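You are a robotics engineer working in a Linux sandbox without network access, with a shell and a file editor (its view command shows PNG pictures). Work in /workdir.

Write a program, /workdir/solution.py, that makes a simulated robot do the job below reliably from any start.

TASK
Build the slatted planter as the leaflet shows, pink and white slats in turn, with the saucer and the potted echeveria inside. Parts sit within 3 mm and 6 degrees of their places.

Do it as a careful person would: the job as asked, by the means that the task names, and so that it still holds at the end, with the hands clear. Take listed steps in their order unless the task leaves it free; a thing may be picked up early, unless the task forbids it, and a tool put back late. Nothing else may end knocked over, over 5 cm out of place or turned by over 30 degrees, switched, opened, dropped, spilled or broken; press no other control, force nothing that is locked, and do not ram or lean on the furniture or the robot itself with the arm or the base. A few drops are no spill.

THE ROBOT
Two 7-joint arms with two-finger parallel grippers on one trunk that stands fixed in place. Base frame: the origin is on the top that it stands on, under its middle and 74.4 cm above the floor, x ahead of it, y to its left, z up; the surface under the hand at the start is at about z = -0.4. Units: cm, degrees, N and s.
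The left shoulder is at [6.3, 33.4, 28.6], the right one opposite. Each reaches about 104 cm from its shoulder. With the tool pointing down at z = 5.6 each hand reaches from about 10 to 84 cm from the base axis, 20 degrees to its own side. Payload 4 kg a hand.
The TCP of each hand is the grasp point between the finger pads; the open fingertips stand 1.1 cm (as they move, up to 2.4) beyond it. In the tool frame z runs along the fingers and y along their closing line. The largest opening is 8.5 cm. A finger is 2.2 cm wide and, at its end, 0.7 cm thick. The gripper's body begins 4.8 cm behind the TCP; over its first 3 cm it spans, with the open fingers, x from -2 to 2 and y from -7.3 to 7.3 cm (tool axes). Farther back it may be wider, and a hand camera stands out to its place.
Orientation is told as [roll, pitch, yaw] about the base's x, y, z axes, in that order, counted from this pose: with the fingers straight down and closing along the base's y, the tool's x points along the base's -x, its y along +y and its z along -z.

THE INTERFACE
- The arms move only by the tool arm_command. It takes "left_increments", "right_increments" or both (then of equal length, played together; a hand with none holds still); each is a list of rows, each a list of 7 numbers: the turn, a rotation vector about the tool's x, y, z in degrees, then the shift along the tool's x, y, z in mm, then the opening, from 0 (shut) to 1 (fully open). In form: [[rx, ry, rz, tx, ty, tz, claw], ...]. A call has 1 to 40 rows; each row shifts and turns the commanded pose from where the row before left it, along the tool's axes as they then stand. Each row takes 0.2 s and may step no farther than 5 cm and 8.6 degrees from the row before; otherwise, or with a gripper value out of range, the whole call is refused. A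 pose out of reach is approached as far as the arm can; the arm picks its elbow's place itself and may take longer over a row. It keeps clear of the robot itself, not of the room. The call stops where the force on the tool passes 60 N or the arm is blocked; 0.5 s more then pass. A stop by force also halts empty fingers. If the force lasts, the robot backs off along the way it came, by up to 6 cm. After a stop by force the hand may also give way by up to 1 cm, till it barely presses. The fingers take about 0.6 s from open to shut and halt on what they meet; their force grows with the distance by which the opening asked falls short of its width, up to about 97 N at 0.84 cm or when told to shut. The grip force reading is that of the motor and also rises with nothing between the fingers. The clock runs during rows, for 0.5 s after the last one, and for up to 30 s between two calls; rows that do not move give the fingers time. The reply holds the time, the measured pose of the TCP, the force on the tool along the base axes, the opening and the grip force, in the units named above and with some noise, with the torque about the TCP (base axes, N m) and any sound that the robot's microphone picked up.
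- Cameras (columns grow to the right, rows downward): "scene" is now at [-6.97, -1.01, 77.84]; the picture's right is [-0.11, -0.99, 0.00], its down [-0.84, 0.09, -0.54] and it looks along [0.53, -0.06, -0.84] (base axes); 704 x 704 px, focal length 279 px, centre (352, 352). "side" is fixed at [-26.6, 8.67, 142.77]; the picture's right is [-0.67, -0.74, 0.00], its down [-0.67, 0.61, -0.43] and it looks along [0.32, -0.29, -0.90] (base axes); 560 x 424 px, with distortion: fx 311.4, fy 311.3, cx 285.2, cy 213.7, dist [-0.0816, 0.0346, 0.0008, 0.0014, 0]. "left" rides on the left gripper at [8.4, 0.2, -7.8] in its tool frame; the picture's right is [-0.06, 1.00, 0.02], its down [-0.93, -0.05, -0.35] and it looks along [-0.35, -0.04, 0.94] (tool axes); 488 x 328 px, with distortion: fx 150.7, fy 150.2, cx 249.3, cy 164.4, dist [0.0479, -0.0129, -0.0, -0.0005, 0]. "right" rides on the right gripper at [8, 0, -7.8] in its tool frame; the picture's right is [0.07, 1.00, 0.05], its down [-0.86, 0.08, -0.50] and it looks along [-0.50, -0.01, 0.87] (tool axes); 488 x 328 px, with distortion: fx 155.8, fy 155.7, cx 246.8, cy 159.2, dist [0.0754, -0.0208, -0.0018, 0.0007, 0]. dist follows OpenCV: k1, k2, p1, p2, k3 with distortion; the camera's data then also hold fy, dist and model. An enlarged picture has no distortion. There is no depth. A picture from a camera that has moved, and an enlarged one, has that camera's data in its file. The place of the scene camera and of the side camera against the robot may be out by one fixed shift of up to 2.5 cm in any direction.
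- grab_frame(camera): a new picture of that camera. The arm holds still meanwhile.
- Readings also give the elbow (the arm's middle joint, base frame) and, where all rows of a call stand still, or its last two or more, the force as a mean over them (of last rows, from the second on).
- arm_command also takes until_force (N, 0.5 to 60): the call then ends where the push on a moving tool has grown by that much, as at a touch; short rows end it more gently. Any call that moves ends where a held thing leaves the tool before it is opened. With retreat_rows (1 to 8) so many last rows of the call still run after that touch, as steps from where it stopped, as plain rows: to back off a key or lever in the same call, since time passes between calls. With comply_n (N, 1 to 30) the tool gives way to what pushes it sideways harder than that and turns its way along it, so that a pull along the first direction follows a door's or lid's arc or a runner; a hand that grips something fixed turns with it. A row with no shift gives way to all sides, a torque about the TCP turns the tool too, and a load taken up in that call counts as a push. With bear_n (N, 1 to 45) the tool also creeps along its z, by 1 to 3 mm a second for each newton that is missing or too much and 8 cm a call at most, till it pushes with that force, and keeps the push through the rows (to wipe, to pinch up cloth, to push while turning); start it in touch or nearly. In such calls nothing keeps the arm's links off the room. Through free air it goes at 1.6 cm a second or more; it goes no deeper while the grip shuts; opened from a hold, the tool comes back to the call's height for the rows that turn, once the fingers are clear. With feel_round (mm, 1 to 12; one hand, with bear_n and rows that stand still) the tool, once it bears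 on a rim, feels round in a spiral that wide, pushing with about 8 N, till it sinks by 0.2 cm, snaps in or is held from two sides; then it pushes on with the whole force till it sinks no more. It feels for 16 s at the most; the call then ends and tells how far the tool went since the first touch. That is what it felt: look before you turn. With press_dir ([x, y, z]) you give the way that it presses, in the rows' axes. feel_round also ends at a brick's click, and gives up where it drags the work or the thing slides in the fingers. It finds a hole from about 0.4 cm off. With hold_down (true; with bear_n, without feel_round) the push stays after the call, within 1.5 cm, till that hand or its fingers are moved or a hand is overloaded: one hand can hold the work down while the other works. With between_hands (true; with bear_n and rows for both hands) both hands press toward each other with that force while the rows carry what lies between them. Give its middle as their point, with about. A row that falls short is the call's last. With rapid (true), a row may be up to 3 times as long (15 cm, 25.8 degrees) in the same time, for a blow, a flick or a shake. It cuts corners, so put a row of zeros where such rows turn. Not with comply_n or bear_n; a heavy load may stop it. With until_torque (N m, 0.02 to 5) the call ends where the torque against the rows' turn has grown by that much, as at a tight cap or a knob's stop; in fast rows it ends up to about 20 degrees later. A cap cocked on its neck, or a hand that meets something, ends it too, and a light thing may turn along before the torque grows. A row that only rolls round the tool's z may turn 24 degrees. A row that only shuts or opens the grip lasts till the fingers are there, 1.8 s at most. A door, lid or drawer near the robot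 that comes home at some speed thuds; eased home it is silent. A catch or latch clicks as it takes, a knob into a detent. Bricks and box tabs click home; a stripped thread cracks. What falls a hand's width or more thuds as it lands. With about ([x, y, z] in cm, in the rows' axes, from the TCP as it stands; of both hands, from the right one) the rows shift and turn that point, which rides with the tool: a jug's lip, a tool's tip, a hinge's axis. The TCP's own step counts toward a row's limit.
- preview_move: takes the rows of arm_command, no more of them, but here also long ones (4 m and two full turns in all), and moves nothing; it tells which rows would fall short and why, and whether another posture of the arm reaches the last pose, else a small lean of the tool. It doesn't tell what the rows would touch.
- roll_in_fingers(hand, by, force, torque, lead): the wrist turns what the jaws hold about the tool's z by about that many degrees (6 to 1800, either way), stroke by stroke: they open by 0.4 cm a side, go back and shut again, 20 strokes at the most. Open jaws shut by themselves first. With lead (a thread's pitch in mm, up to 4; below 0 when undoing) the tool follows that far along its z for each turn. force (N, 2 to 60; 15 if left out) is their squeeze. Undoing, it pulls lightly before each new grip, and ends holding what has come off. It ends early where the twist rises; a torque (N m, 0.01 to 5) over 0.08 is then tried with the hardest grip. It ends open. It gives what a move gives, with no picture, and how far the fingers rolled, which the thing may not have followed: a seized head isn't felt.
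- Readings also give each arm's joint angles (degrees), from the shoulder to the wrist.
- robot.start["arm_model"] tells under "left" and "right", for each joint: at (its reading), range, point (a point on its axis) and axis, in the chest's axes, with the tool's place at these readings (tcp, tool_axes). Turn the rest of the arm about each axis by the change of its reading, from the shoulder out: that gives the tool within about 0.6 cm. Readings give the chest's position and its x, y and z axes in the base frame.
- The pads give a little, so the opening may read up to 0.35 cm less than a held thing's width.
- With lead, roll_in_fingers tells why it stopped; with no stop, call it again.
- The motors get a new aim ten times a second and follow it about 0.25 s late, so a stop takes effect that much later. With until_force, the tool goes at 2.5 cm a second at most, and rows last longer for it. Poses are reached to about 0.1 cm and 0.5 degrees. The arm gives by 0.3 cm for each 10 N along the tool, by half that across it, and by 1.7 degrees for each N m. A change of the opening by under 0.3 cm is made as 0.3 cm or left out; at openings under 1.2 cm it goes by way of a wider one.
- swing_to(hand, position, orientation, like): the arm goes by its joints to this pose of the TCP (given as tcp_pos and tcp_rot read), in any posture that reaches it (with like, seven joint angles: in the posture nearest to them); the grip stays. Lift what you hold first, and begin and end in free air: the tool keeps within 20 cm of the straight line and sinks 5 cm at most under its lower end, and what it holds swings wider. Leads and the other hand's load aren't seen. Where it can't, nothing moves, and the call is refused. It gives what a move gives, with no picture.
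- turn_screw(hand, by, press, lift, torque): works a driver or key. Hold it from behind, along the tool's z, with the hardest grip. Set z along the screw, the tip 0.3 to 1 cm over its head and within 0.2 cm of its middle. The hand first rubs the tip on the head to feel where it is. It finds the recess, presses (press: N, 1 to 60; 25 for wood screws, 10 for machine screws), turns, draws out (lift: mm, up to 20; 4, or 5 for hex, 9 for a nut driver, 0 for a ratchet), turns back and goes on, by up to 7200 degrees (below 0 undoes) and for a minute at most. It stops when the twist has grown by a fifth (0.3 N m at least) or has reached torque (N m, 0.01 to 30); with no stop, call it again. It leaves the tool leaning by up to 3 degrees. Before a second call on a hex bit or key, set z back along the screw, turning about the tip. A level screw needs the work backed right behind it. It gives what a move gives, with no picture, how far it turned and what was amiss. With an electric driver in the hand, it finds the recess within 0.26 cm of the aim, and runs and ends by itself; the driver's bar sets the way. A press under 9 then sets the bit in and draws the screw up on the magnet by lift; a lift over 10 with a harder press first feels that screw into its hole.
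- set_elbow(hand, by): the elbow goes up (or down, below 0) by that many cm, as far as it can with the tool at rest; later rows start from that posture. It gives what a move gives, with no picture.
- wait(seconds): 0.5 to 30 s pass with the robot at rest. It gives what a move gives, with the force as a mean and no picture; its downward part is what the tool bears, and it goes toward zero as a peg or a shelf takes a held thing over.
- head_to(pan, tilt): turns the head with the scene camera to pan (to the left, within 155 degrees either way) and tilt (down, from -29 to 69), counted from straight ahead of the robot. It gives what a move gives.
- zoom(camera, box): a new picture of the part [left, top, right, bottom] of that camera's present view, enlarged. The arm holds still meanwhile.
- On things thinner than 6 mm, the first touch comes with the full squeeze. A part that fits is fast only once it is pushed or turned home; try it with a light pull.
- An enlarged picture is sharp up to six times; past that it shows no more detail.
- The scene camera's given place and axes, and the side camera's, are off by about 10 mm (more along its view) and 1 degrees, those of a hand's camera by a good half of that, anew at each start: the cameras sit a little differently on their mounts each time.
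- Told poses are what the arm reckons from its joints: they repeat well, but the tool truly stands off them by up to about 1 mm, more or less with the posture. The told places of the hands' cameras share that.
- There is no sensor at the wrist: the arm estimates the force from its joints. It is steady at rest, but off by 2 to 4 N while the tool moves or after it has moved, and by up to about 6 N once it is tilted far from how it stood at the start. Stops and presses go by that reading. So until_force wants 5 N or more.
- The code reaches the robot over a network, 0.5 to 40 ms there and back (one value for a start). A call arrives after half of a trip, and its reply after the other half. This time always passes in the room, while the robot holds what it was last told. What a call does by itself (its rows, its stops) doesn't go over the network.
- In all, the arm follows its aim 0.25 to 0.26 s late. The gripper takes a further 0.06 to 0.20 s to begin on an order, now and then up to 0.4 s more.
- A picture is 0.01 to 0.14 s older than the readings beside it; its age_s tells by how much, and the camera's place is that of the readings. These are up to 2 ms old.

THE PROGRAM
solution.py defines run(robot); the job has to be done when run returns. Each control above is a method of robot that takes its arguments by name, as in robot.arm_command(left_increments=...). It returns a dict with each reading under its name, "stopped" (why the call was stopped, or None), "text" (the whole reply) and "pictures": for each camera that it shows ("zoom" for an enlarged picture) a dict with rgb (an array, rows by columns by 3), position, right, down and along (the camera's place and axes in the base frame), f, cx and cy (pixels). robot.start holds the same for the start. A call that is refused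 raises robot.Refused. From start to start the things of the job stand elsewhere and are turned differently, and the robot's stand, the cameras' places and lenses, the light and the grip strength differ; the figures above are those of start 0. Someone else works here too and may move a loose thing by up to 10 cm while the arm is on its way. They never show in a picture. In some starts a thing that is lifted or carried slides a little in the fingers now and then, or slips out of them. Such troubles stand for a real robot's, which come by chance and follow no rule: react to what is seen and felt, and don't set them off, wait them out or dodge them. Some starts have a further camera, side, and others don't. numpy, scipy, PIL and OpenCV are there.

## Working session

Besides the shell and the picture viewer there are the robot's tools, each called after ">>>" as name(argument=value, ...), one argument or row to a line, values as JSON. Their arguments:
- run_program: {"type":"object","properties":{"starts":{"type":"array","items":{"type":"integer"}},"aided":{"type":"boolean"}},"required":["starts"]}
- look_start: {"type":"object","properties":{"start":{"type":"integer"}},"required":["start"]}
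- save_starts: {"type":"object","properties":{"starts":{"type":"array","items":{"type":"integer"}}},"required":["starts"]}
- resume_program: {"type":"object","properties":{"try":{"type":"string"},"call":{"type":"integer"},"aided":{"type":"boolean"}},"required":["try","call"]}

Start 0 reads:
t: 0.0
left_tcp_pos: [50.92, 36.53, 29.49]
left_tcp_rot: [0.0, 0.0, 0.0]
left_ft_force: [0.0, 0.0, 0.0]
left_ft_torque: [0.0, 0.0, 0.0]
left_grip_width: 8.51
left_finger_force: 0.1
left_joint angles: [38.5, 32.8, 73.0, 85.4, -31.4, 84.8, -145.3]
left_elbow: [24.9, 19.19, 63.61]
right_tcp_pos: [44.11, -13.0, 31.91]
right_tcp_rot: [0.0, 0.0, 0.0]
right_ft_force: [0.0, 0.0, 0.0]
right_ft_torque: [0.0, 0.0, 0.0]
right_grip_width: 8.51
right_finger_force: 0.0
right_joint angles: [0.3, 21.3, -39.7, 83.2, 13.6, 80.4, 139.6]
right_elbow: [20.9, -33.61, 67.9]
chest position: [-0.01, 0.01, 28.56]
chest axes: [[1.0, -0.0002, 0.0], [0.0002, 1.0, 0.0], [0.0, 0.0, 1.0]]
head pan, tilt: [-6.4, 57.6]
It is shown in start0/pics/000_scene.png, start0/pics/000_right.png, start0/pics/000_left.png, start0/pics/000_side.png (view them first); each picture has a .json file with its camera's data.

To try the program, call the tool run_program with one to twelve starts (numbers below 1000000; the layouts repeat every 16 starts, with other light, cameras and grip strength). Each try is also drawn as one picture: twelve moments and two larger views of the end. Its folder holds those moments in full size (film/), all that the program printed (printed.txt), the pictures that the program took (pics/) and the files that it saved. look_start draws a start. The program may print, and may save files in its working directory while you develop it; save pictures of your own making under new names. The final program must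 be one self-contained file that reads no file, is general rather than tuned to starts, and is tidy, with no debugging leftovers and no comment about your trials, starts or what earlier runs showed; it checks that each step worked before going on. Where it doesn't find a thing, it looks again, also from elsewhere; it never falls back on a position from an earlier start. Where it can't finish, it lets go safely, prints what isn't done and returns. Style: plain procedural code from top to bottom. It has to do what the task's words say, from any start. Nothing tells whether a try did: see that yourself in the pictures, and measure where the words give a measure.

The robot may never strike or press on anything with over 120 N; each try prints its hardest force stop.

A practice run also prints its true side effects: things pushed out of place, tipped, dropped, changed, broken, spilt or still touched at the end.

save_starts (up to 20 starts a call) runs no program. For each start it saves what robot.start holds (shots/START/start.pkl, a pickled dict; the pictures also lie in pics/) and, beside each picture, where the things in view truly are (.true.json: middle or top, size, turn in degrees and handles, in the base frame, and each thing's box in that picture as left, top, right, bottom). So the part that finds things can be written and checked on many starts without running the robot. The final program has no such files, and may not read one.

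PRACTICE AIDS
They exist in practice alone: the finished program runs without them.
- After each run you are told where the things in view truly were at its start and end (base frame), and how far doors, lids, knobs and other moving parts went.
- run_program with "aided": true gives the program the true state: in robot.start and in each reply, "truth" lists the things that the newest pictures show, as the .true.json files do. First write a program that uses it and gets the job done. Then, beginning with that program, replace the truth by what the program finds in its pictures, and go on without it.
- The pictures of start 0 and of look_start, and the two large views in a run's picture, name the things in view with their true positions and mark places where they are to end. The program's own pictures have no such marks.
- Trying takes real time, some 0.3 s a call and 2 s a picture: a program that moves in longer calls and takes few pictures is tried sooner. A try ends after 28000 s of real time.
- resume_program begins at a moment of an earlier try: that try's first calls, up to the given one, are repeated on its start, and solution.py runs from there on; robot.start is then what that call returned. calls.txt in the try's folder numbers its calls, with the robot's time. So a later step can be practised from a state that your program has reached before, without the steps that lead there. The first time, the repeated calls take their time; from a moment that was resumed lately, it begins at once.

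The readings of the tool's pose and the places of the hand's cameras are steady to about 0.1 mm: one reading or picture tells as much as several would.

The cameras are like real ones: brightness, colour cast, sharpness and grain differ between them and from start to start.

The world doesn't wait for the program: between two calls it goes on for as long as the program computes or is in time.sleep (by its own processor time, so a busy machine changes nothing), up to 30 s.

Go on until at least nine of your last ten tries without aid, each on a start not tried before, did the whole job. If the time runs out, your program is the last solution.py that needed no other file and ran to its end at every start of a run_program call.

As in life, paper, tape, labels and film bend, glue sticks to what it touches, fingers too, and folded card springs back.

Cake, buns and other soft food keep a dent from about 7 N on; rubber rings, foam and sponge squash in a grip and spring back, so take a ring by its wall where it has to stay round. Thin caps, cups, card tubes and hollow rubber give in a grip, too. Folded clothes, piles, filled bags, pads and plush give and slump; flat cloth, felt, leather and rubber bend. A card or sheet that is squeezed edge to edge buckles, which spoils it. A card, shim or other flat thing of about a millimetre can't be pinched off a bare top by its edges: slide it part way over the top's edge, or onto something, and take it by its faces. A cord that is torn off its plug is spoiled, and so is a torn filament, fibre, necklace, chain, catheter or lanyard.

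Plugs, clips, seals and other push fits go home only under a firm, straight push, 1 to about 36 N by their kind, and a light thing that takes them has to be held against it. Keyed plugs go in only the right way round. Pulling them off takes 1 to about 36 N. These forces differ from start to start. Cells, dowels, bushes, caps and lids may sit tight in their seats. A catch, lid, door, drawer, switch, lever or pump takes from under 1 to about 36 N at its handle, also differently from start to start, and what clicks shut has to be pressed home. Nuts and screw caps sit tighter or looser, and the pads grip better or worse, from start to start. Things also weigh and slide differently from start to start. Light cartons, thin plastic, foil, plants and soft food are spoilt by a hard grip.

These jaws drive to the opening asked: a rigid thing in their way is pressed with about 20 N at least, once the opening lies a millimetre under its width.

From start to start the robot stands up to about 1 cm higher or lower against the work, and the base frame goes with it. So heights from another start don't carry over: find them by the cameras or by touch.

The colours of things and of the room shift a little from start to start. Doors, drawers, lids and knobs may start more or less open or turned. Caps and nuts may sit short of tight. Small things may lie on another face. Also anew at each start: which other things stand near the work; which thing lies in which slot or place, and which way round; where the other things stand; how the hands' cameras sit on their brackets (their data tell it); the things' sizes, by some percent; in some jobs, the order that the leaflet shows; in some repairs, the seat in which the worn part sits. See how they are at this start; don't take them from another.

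```bash
cd /workdir; ls -laR . | head -50; cat start0/pics/*.json; nproc; free -g; python3 -c "import cv2, scipy, numpy; print(cv2.__version__, scipy.__version__, numpy.__version__)"
```

```text
.:
total 16
drwxr-xr-x  4 agent agent 4096 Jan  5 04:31 .
drwxr-xr-x 22 root  root  4096 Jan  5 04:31 ..
drwxr-xr-x  2 agent agent 4096 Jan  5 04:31 pics
drwxr-xr-x  3 agent agent 4096 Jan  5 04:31 start0

./pics:
total 8
drwxr-xr-x 2 agent agent 4096 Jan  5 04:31 .
drwxr-xr-x 4 agent agent 4096 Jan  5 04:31 ..

./start0:
total 12
drwxr-xr-x 3 agent agent 4096 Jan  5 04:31 .
drwxr-xr-x 4 agent agent 4096 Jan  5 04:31 ..
drwxr-xr-x 2 agent agent 4096 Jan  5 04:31 pics

./start0/pics:
total 1580
drwxr-xr-x 2 agent agent   4096 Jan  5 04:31 .
drwxr-xr-x 3 agent agent   4096 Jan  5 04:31 ..
-rw-r--r-- 1 agent agent    270 Jan  1  1970 000_left.json
-rw-r--r-- 1 agent agent 225044 Jan  1  1970 000_left.png
-rw-r--r-- 1 agent agent    276 Jan  1  1970 000_right.json
-rw-r--r-- 1 agent agent 250396 Jan  1  1970 000_right.png
-rw-r--r-- 1 agent agent    195 Jan  1  1970 000_scene.json
-rw-r--r-- 1 agent agent 759355 Jan  1  1970 000_scene.png
-rw-r--r-- 1 agent agent    273 Jan  1  1970 000_side.json
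-rw-r--r-- 1 agent agent 349592 Jan  1  1970 000_side.png
{"position": [42.6, 36.79, 37.18], "right": [0.0556, 0.9983, -0.02], "down": [0.9339, -0.045, 0.3547], "along": [0.3532, -0.0384, -0.9348], "f": 150.7, "cx": 249.3, "cy": 164.4, "fy": 150.2, "dist": [0.0479, -0.0129, -0.0, -0.0005, 0], "model": "radial", "age_s": 0.039}{"position": [36.09, -13.03, 39.71], "right": [-0.0665, 0.9967, -0.0466], "down": [0.8639, 0.0809, 0.4971], "along": [0.4992, -0.0073, -0.8664], "f": 155.8, "cx": 246.8, "cy": 159.2, "fy": 155.7, "dist": [0.0754, -0.0208, -0.0018, 0.0007, 0], "model": "radial", "age_s": 0.03}{"position": [-6.97, -1.01, 77.84], "right": [-0.1123, -0.9937, 0.0], "down": [-0.8387, 0.0948, -0.5362], "along": [0.5328, -0.0602, -0.8441], "f": 279.1, "cx": 352.0, "cy": 352.0, "age_s": 0.03}{"position": [-26.6, 8.67, 142.77], "right": [-0.6741, -0.7386, 0.0], "down": [-0.6654, 0.6073, -0.4341], "along": [0.3206, -0.2926, -0.9009], "f": 311.4, "cx": 285.2, "cy": 213.7, "fy": 311.3, "dist": [-0.0816, 0.0346, 0.0008, 0.0014, 0], "model": "radial", "age_s": 0.08}2
               total        used        free      shared  buff/cache   available
Mem:               3           0           3           0           0           3
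Swap:              0           0           0
4.12.0 1.16.1 2.3.5
```

View /workdir/start0/pics/000_scene.png

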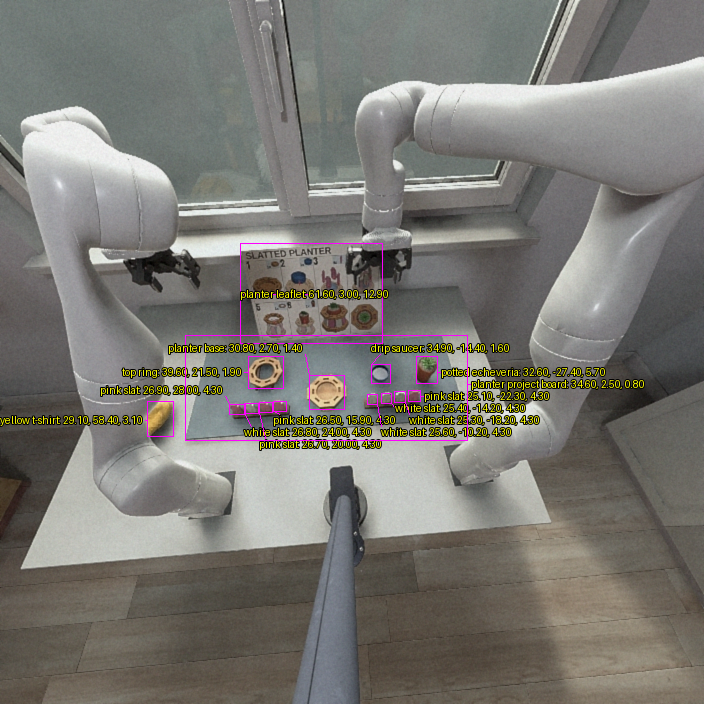

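View /workdir/start0/pics/000_right.png

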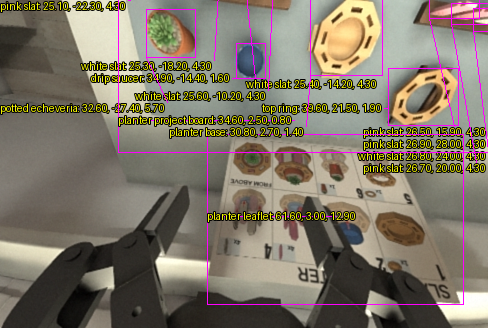

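View /workdir/start0/pics/000_left.png

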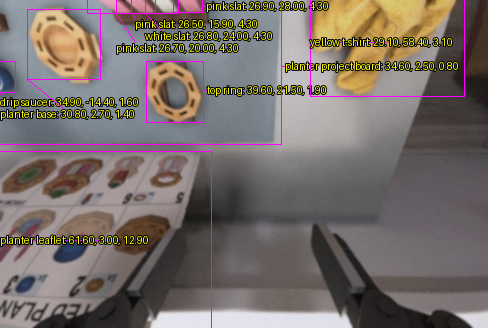

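View /workdir/start0/pics/000_side.png

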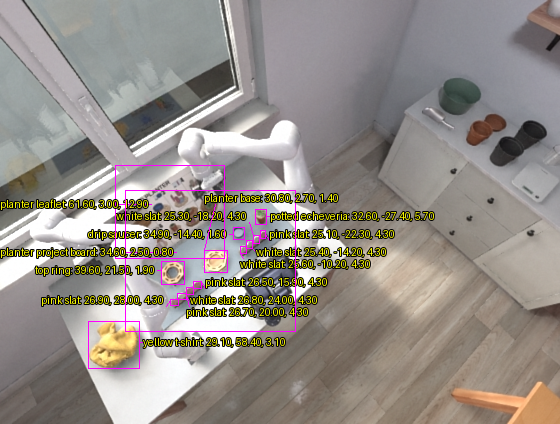

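>>> save_starts(
  starts=[0,1,2,3,4,5,6,7,8,9,10,11,12,13,14,15],
)

```text
shots/0: start.pkl, pics/000_scene.true.json, pics/000_right.true.json, pics/000_left.true.json, pics/000_side.true.json
shots/1: start.pkl, pics/000_scene.true.json, pics/000_right.true.json, pics/000_left.true.json, pics/000_side.true.json
shots/2: start.pkl, pics/000_scene.true.json, pics/000_right.true.json, pics/000_left.true.json, pics/000_side.true.json
shots/3: start.pkl, pics/000_scene.true.json, pics/000_right.true.json, pics/000_left.true.json, pics/000_side.true.json
shots/4: start.pkl, pics/000_scene.true.json, pics/000_right.true.json, pics/000_left.true.json, pics/000_side.true.json
shots/5: start.pkl, pics/000_scene.true.json, pics/000_right.true.json, pics/000_left.true.json, pics/000_side.true.json
shots/6: start.pkl, pics/000_scene.true.json, pics/000_right.true.json, pics/000_left.true.json, pics/000_side.true.json
shots/7: start.pkl, pics/000_scene.true.json, pics/000_right.true.json, pics/000_left.true.json, pics/000_side.true.json
shots/8: start.pkl, pics/000_scene.true.json, pics/000_right.true.json, pics/000_left.true.json, pics/000_side.true.json
shots/9: start.pkl, pics/000_scene.true.json, pics/000_right.true.json, pics/000_left.true.json, pics/000_side.true.json
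shots/10: start.pkl, pics/000_scene.true.json, pics/000_right.true.json, pics/000_left.true.json, pics/000_side.true.json
shots/11: start.pkl, pics/000_scene.true.json, pics/000_right.true.json, pics/000_left.true.json, pics/000_side.true.json
shots/12: start.pkl, pics/000_scene.true.json, pics/000_right.true.json, pics/000_left.true.json, pics/000_side.true.json
shots/13: start.pkl, pics/000_scene.true.json, pics/000_right.true.json, pics/000_left.true.json, pics/000_side.true.json
shots/14: start.pkl, pics/000_scene.true.json, pics/000_right.true.json, pics/000_left.true.json, pics/000_side.true.json
shots/15: start.pkl, pics/000_scene.true.json, pics/000_right.true.json, pics/000_left.true.json, pics/000_side.true.json
```

```bash
cd /workdir; cat > solution.py <<'E'
import pickle
def run(robot):
    print(robot.start.keys())
    print(robot.start['text'])
    print(robot.start.get('truth'))
    print(robot.start['arm_model'])
    r=robot.zoom(camera='scene', box=[235,215,395,375])
    print(r['text'], {k:v for k,v in r['pictures']['zoom'].items() if k!='rgb'}, r['pictures']['zoom']['rgb'].shape)
    r=robot.zoom(camera='scene', box=[220,320,350,450])
    r=robot.zoom(camera='scene', box=[330,320,460,450])
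    r=robot.zoom(camera='right', box=[200,130,470,310])
    print(r['text'], {k:v for k,v in r['pictures']['zoom'].items() if k!='rgb'}, r['pictures']['zoom']['rgb'].shape)
    r=robot.zoom(camera='right', box=[300,0,400,100])
    r=robot.zoom(camera='left', box=[120,40,220,140])
E
```

```text
(no output)
```

>>> run_program(
  starts=[0],
  aided=true,
)

```text
start 0: the program ran to its end; ended at 0 s after 6 calls; force stops 0; side effects: none; picture: runs/002_start0/film.png
truly, at the start (base frame, cm): pink slat middle [26.5, 15.9, 4.3], turned 88.0 degrees; white slat middle [25.4, -14.2, 4.3], turned 88.0 degrees; pink slat middle [26.9, 28.0, 4.3], turned 88.0 degrees; white slat middle [26.8, 24.0, 4.3], turned 88.0 degrees; pink slat middle [25.1, -22.3, 4.3], turned 88.0 degrees; white slat middle [25.3, -18.2, 4.3], turned 88.0 degrees; pink slat middle [26.7, 20.0, 4.3], turned 88.0 degrees; white slat middle [25.6, -10.2, 4.3], turned 88.0 degrees; top ring middle [39.6, 21.5, 1.9], turned -119.0 degrees; drip saucer middle [34.9, -14.4, 1.6], turned 69.0 degrees; potted echeveria middle [32.6, -27.4, 5.7], turned 143.0 degrees; planter leaflet middle [61.6, 3.0, 12.9], turned -91.0 degrees; planter project board middle [34.6, 2.5, 0.8], turned -92.0 degrees; planter base middle [30.8, 2.7, 1.4], turned -92.0 degrees; yellow t-shirt middle [29.1, 58.4, 3.1], its own corners (two of the hem, then the upper outer ends) [[23.0, 56.2, -0.2], [28.2, 60.7, -0.2], [39.6, 56.9, -0.2], [31.4, 54.4, -0.3]], the middle of its top edge [30.6, 56.2, 7.3], 17% lying open
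truly, at the end (base frame, cm): pink slat middle [26.5, 15.9, 4.3], turned 88.0 degrees; white slat middle [25.4, -14.2, 4.3], turned 88.0 degrees; pink slat middle [26.9, 28.0, 4.3], turned 88.0 degrees; white slat middle [26.8, 24.0, 4.3], turned 88.0 degrees; pink slat middle [25.1, -22.3, 4.3], turned 88.0 degrees; white slat middle [25.3, -18.2, 4.3], turned 88.0 degrees; pink slat middle [26.7, 20.0, 4.3], turned 88.0 degrees; white slat middle [25.6, -10.2, 4.3], turned 88.0 degrees; top ring middle [39.6, 21.5, 1.9], turned -119.0 degrees; drip saucer middle [34.9, -14.4, 1.6], turned 69.0 degrees; potted echeveria middle [32.6, -27.4, 5.7], turned 143.0 degrees; planter leaflet middle [61.6, 3.0, 12.9], turned -91.0 degrees; planter project board middle [34.6, 2.5, 0.8], turned -92.0 degrees; planter base middle [30.8, 2.7, 1.4], turned -92.0 degrees; yellow t-shirt middle [29.1, 58.4, 3.1], its own corners (two of the hem, then the upper outer ends) [[23.0, 56.2, -0.2], [28.2, 60.7, -0.2], [39.6, 56.9, -0.2], [31.4, 54.4, -0.3]], the middle of its top edge [30.6, 56.2, 7.3], 17% lying open
 0, 'foot_top_z': [-0.4, 1.9]}, {'name': 'planter base', 'centre': [30.8, 2.7, 1.4], 'size': [10.1, 10.1, 1.7], 'yaw': -92.0, 'tilt': 0, 'foot_top_z': [0.5, 2.2]}, {'name': 'yellow t-shirt', 'centre': [29.1, 58.4, 3.1], 'corners': [[20.3, 53.6, 5.5], [28.5, 48.7, 2.7], [41.4, 59.7, 0.2], [32.5, 69.8, -0.1]], 'top_z': 9.9, 'own_corners': [[23.0, 56.2, -0.2], [28.2, 60.7, -0.2], [39.6, 56.9, -0.2], [31.4, 54.4, -0.3]], 'lies_open': 0.17, 'neck': [30.6, 56.2, 7.3]}]
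{'left': {'at': [38.52, 32.82, 72.99, 85.37, -31.36, 84.85, -145.35], 'range': [[-175.0, 175.0], [-126.0, 126.0], [-175.0, 175.0], [2.0, 145.0], [-175.0, 175.0], [-117.0, 117.0], [-175.0, 175.0]], 'point': [[6.0, 33.0, -12.83], [6.33, 33.42, 0.0], [15.65, 26.82, 17.68], [24.86, 19.25, 35.03], [42.23, 30.58, 32.82], [50.92, 36.56, 31.86], [50.92, 36.54, 15.12]], 'axis': [[0.0, 0.0, -1.0], [0.6228, 0.7824, 0.0], [0.4241, -0.3376, 0.8403], [-0.4465, 0.7293, 0.5183], [0.8195, 0.5659, -0.0903], [-0.5682, 0.8229, 0.0001], [-0.0004, -0.0002, -1.0]], 'slides': [False, False, False, False, False, False, False], 'tcp': [50.91, 36.54, 0.91], 'tool_axes': [[-1.0, 0.0005, 0.0004], [0.0005, 1.0, -0.0002], [-0.0004, -0.0002, -1.0]]}, 'right': {'at': [0.32, 21.29, -39.71, 83.19, 13.6, 80.38, 139.61], 'range': [[-175.0, 175.0], [-126.0, 126.0], [-175.0, 175.0], [2.0, 145.0], [-175.0, 175.0], [-117.0, 117.0], [-175.0, 175.0]], 'point': [[6.0, -33.0, -12.83], [6.0, -33.54, 0.0], [13.64, -34.13, 19.61], [20.9, -33.6, 39.36], [36.17, -19.8, 36.03], [44.12, -13.02, 34.26], [44.11, -13.0, 17.52]], 'axis': [[0.0, 0.0, 1.0], [-0.0057, 1.0, 0.0], [-0.363, -0.0021, -0.9318], [-0.5997, 0.7659, 0.232], [-0.7512, -0.6387, 0.1668], [-0.6477, 0.7619, 0.0002], [-0.0002, -0.0004, 1.0]], 'slides': [False, False, False, False, False, False, False], 'tcp': [44.12, -13.0, 3.31], 'tool_axes': [[-1.0, 0.0004, -0.0002], [0.0004, 1.0, 0.0004], [0.0002, 0.0004, -1.0]]}}
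4.40 times; it has an f, cx and cy of its own {'position': array([-6.97, -1.01, 77.84]), 'right': array([-0.1121, -0.9937,  0.    ]), 'down': array([-0.8387,  0.0947, -0.5362]), 'along': array([ 0.5328, -0.0601, -0.8441]), 'f': 1228.0, 'cx': 514.8, 'cy': 602.8, 'age_s': 0.037} (704, 704, 3)
1.89 times; it has an f, cx and cy of its own {'position': array([ 36.1 , -13.02,  39.71]), 'right': array([-0.0665,  0.9967, -0.0468]), 'down': array([0.8637, 0.081 , 0.4974]), 'along': array([ 0.4996, -0.0074, -0.8662]), 'f': 293.9, 'cx': 87.4, 'cy': 54.6, 'age_s': 0.04} (327, 488, 3)
```

```bash
cd /workdir; ls -R runs/002_start0 shots/0; cat runs/002_start0/printed.txt | head -60; cat runs/002_start0/calls.txt; cat shots/0/pics/000_scene.true.json
```

```text
runs/002_start0:
calls.txt
film
film.png
pics
printed.txt
solution.py

runs/002_start0/film:
00_0s.png
01_0s.png
02_0s.png
03_0s.png
04_0s.png
05_0s.png
06_0s.png
07_0s.png
08_0s.png
09_0s.png
10_0s.png
11_0s.png

runs/002_start0/pics:
000_left.json
000_left.png
000_right.json
000_right.png
000_scene.json
000_scene.png
000_side.json
000_side.png
001_zoom.json
001_zoom.png
002_zoom.json
002_zoom.png
003_zoom.json
003_zoom.png
004_zoom.json
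004_zoom.png
005_zoom.json
005_zoom.png
006_zoom.json
006_zoom.png

shots/0:
pics
start.pkl

shots/0/pics:
000_left.json
000_left.png
000_left.true.json
000_right.json
000_right.png
000_right.true.json
000_scene.json
000_scene.png
000_scene.true.json
000_side.json
000_side.png
000_side.true.json
dict_keys(['stopped', 'text', 't', 'left_tcp_pos', 'left_tcp_rot', 'left_ft_force', 'left_ft_torque', 'left_grip_width', 'left_finger_force', 'left_joint angles', 'left_elbow', 'right_tcp_pos', 'right_tcp_rot', 'right_ft_force', 'right_ft_torque', 'right_grip_width', 'right_finger_force', 'right_joint angles', 'right_elbow', 'chest position', 'chest axes', 'head pan, tilt', 'truth', 'pictures', 'arm_model'])
t: 0.0
left_tcp_pos: [50.92, 36.53, 29.49]
left_tcp_rot: [0.0, 0.0, 0.0]
left_ft_force: [0.0, 0.0, 0.0]
left_ft_torque: [0.0, 0.0, 0.0]
left_grip_width: 8.51
left_finger_force: 0.1
left_joint angles: [38.5, 32.8, 73.0, 85.4, -31.4, 84.8, -145.3]
left_elbow: [24.9, 19.19, 63.61]
right_tcp_pos: [44.11, -13.0, 31.91]
right_tcp_rot: [0.0, 0.0, 0.0]
right_ft_force: [0.0, 0.0, 0.0]
right_ft_torque: [0.0, 0.0, 0.0]
right_grip_width: 8.51
right_finger_force: 0.0
right_joint angles: [0.3, 21.3, -39.7, 83.2, 13.6, 80.4, 139.6]
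right_elbow: [20.9, -33.61, 67.9]
chest position: [-0.01, 0.01, 28.56]
chest axes: [[1.0, -0.0002, 0.0], [0.0002, 1.0, 0.0], [0.0, 0.0, 1.0]]
head pan, tilt: [-6.4, 57.6]
[{'name': 'pink slat', 'centre': [26.5, 15.9, 4.3], 'size': [2.6, 0.6, 6.8], 'yaw': 88.0, 'tilt': 0, 'foot_top_z': [0.9, 7.7]}, {'name': 'white slat', 'centre': [25.4, -14.2, 4.3], 'size': [2.6, 0.6, 6.8], 'yaw': 88.0, 'tilt': 0, 'foot_top_z': [0.9, 7.7]}, {'name': 'pink slat', 'centre': [26.9, 28.0, 4.3], 'size': [2.6, 0.6, 6.8], 'yaw': 88.0, 'tilt': 0, 'foot_top_z': [0.9, 7.7]}, {'name': 'white slat', 'centre': [26.8, 24.0, 4.3], 'size': [2.6, 0.6, 6.8], 'yaw': 88.0, 'tilt': 0, 'foot_top_z': [0.9, 7.7]}, {'name': 'pink slat', 'centre': [25.1, -22.3, 4.3], 'size': [2.6, 0.6, 6.8], 'yaw': 88.0, 'tilt': 0, 'foot_top_z': [0.9, 7.7]}, {'name': 'white slat', 'centre': [25.3, -18.2, 4.3], 'size': [2.6, 0.6, 6.8], 'yaw': 88.0, 'tilt': 0, 'foot_top_z': [0.9, 7.7]}, {'name': 'pink slat', 'centre': [26.7, 20.0, 4.3], 'size': [2.6, 0.6, 6.8], 'yaw': 88.0, 'tilt': 0, 'foot_top_z': [0.9, 7.7]}, {'name': 'white slat', 'centre': [25.6, -10.2, 4.3], 'size': [2.6, 0.6, 6.8], 'yaw': 88.0, 'tilt': 0, 'foot_top_z': [0.9, 7.7]}, {'name': 'top ring', 'centre': [39.6, 21.5, 1.9], 'size': [10.1, 10.1, 1.1], 'yaw': -119.0, 'tilt': 0, 'foot_top_z': [1.4, 2.4]}, {'name': 'drip saucer', 'centre': [34.9, -14.4, 1.6], 'size': [5.6, 5.5, 2.1], 'yaw': 69.0, 'tilt': 0, 'foot_top_z': [0.5, 2.6]}, {'name': 'potted echeveria', 'centre': [32.6, -27.4, 5.7], 'size': [5.4, 5.4, 10.3], 'yaw': 143.0, 'tilt': 0, 'foot_top_z': [0.5, 10.8]}, {'name': 'planter leaflet', 'centre': [61.6, 3.0, 12.9], 'size': [42.0, 19.3, 26.5], 'yaw': -91.0, 'tilt': 0, 'foot_top_z': [-0.4, 26.2]}, {'name': 'planter project board', 'centre': [34.6, 2.5, 0.8], 'size':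 [80.3, 29.6, 2.3], 'yaw': -92.0, 'tilt': 0, 'foot_top_z': [-0.4, 1.9]}, {'name': 'planter base', 'centre': [30.8, 2.7, 1.4], 'size': [10.1, 10.1, 1.7], 'yaw': -92.0, 'tilt': 0, 'foot_top_z': [0.5, 2.2]}, {'name': 'yellow t-shirt', 'centre': [29.1, 58.4, 3.1], 'corners': [[20.3, 53.6, 5.5], [28.5, 48.7, 2.7], [41.4, 59.7, 0.2], [32.5, 69.8, -0.1]], 'top_z': 9.9, 'own_corners': [[23.0, 56.2, -0.2], [28.2, 60.7, -0.2], [39.6, 56.9, -0.2], [31.4, 54.4, -0.3]], 'lies_open': 0.17, 'neck': [30.6, 56.2, 7.3]}]
{'left': {'at': [38.52, 32.82, 72.99, 85.37, -31.36, 84.85, -145.35], 'range': [[-175.0, 175.0], [-126.0, 126.0], [-175.0, 175.0], [2.0, 145.0], [-175.0, 175.0], [-117.0, 117.0], [-175.0, 175.0]], 'point': [[6.0, 33.0, -12.83], [6.33, 33.42, 0.0], [15.65, 26.82, 17.68], [24.86, 19.25, 35.03], [42.23, 30.58, 32.82], [50.92, 36.56, 31.86], [50.92, 36.54, 15.12]], 'axis': [[0.0, 0.0, -1.0], [0.6228, 0.7824, 0.0], [0.4241, -0.3376, 0.8403], [-0.4465, 0.7293, 0.5183], [0.8195, 0.5659, -0.0903], [-0.5682, 0.8229, 0.0001], [-0.0004, -0.0002, -1.0]], 'slides': [False, False, False, False, False, False, False], 'tcp': [50.91, 36.54, 0.91], 'tool_axes': [[-1.0, 0.0005, 0.0004], [0.0005, 1.0, -0.0002], [-0.0004, -0.0002, -1.0]]}, 'right': {'at': [0.32, 21.29, -39.71, 83.19, 13.6, 80.38, 139.61], 'range': [[-175.0, 175.0], [-126.0, 126.0], [-175.0, 175.0], [2.0, 145.0], [-175.0, 175.0], [-117.0, 117.0], [-175.0, 175.0]], 'point': [[6.0, -33.0, -12.83], [6.0, -33.54, 0.0], [13.64, -34.13, 19.61], [20.9, -33.6, 39.36], [36.17, -19.8, 36.03], [44.12, -13.02, 34.26], [44.11, -13.0, 17.52]], 'axis': [[0.0, 0.0, 1.0], [-0.0057, 1.0, 0.0], [-0.363, -0.0021, -0.9318], [-0.5997, 0.7659, 0.232], [-0.7512, -0.6387, 0.1668], [-0.6477, 0.7619, 0.0002], [-0.0002, -0.0004, 1.0]], 'slides': [False,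 False, False, False, False, False, False], 'tcp': [44.12, -13.0, 3.31], 'tool_axes': [[-1.0, 0.0004, -0.0002], [0.0004, 1.0, 0.0004], [0.0002, 0.0004, -1.0]]}}
4.40 times; it has an f, cx and cy of its own {'position': array([-6.97, -1.01, 77.84]), 'right': array([-0.1121, -0.9937,  0.    ]), 'down': array([-0.8387,  0.0947, -0.5362]), 'along': array([ 0.5328, -0.0601, -0.8441]), 'f': 1228.0, 'cx': 514.8, 'cy': 602.8, 'age_s': 0.037} (704, 704, 3)
1.89 times; it has an f, cx and cy of its own {'position': array([ 36.1 , -13.02,  39.71]), 'right': array([-0.0665,  0.9967, -0.0468]), 'down': array([0.8637, 0.081 , 0.4974]), 'along': array([ 0.4996, -0.0074, -0.8662]), 'f': 293.9, 'cx': 87.4, 'cy': 54.6, 'age_s': 0.04} (327, 488, 3)
1 0.0 s zoom
2 0.1 s zoom
3 0.1 s zoom
4 0.1 s zoom
5 0.1 s zoom
6 0.1 s zoom
{"time_s": 0.0, "things": [{"name": "pink slat", "centre": [26.5, 15.9, 4.3], "size": [2.6, 0.6, 6.8], "yaw": 88.0, "tilt": 0, "foot_top_z": [0.9, 7.7], "box": [273, 401, 286, 411]}, {"name": "white slat", "centre": [25.4, -14.2, 4.3], "size": [2.6, 0.6, 6.8], "yaw": 88.0, "tilt": 0, "foot_top_z": [0.9, 7.7], "box": [381, 393, 391, 403]}, {"name": "pink slat", "centre": [26.9, 28.0, 4.3], "size": [2.6, 0.6, 6.8], "yaw": 88.0, "tilt": 0, "foot_top_z": [0.9, 7.7], "box": [229, 404, 245, 414]}, {"name": "white slat", "centre": [26.8, 24.0, 4.3], "size": [2.6, 0.6, 6.8], "yaw": 88.0, "tilt": 0, "foot_top_z": [0.9, 7.7], "box": [244, 403, 258, 413]}, {"name": "pink slat", "centre": [25.1, -22.3, 4.3], "size": [2.6, 0.6, 6.8], "yaw": 88.0, "tilt": 0, "foot_top_z": [0.9, 7.7], "box": [408, 390, 420, 401]}, {"name": "white slat", "centre": [25.3, -18.2, 4.3], "size": [2.6, 0.6, 6.8], "yaw": 88.0, "tilt": 0, "foot_top_z": [0.9, 7.7], "box": [394, 391, 405, 402]}, {"name": "pink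 slat", "centre": [26.7, 20.0, 4.3], "size": [2.6, 0.6, 6.8], "yaw": 88.0, "tilt": 0, "foot_top_z": [0.9, 7.7], "box": [259, 402, 272, 412]}, {"name": "white slat", "centre": [25.6, -10.2, 4.3], "size": [2.6, 0.6, 6.8], "yaw": 88.0, "tilt": 0, "foot_top_z": [0.9, 7.7], "box": [367, 394, 377, 404]}, {"name": "top ring", "centre": [39.6, 21.5, 1.9], "size": [10.1, 10.1, 1.1], "yaw": -119.0, "tilt": 0, "foot_top_z": [1.4, 2.4], "box": [248, 356, 283, 388]}, {"name": "drip saucer", "centre": [34.9, -14.4, 1.6], "size": [5.6, 5.5, 2.1], "yaw": 69.0, "tilt": 0, "foot_top_z": [0.5, 2.6], "box": [371, 364, 390, 383]}, {"name": "potted echeveria", "centre": [32.6, -27.4, 5.7], "size": [5.4, 5.4, 10.3], "yaw": 143.0, "tilt": 0, "foot_top_z": [0.5, 10.8], "box": [416, 356, 437, 383]}, {"name": "planter leaflet", "centre": [61.6, 3.0, 12.9], "size": [42.0, 19.3, 26.5], "yaw": -91.0, "tilt": 0, "foot_top_z": [-0.4, 26.2], "box": [240, 243, 382, 343]}, {"name": "planter project board", "centre": [34.6, 2.5, 0.8], "size": [80.3, 29.6, 2.3], "yaw": -92.0, "tilt": 0, "foot_top_z": [-0.4, 1.9], "box": [185, 335, 467, 440]}, {"name": "planter base", "centre": [30.8, 2.7, 1.4], "size": [10.1, 10.1, 1.7], "yaw": -92.0, "tilt": 0, "foot_top_z": [0.5, 2.2], "box": [309, 375, 344, 409]}, {"name": "yellow t-shirt", "centre": [29.1, 58.4, 3.1], "corners": [[20.3, 53.6, 5.5], [28.5, 48.7, 2.7], [41.4, 59.7, 0.2], [32.5, 69.8, -0.1]], "top_z": 9.9, "own_corners": [[23.0, 56.2, -0.2], [28.2, 60.7, -0.2], [39.6, 56.9, -0.2], [31.4, 54.4, -0.3]], "lies_open": 0.17, "neck": [30.6, 56.2, 7.3], "box": [147, 401, 173, 436]}]}
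```

View /workdir/runs/002_start0/pics/001_zoom.png

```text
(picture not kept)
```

View /workdir/runs/002_start0/pics/002_zoom.png

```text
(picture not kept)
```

View /workdir/runs/002_start0/pics/003_zoom.png

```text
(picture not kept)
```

View /workdir/runs/002_start0/pics/004_zoom.png

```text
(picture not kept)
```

View /workdir/runs/002_start0/pics/005_zoom.png

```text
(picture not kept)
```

View /workdir/runs/002_start0/film.png

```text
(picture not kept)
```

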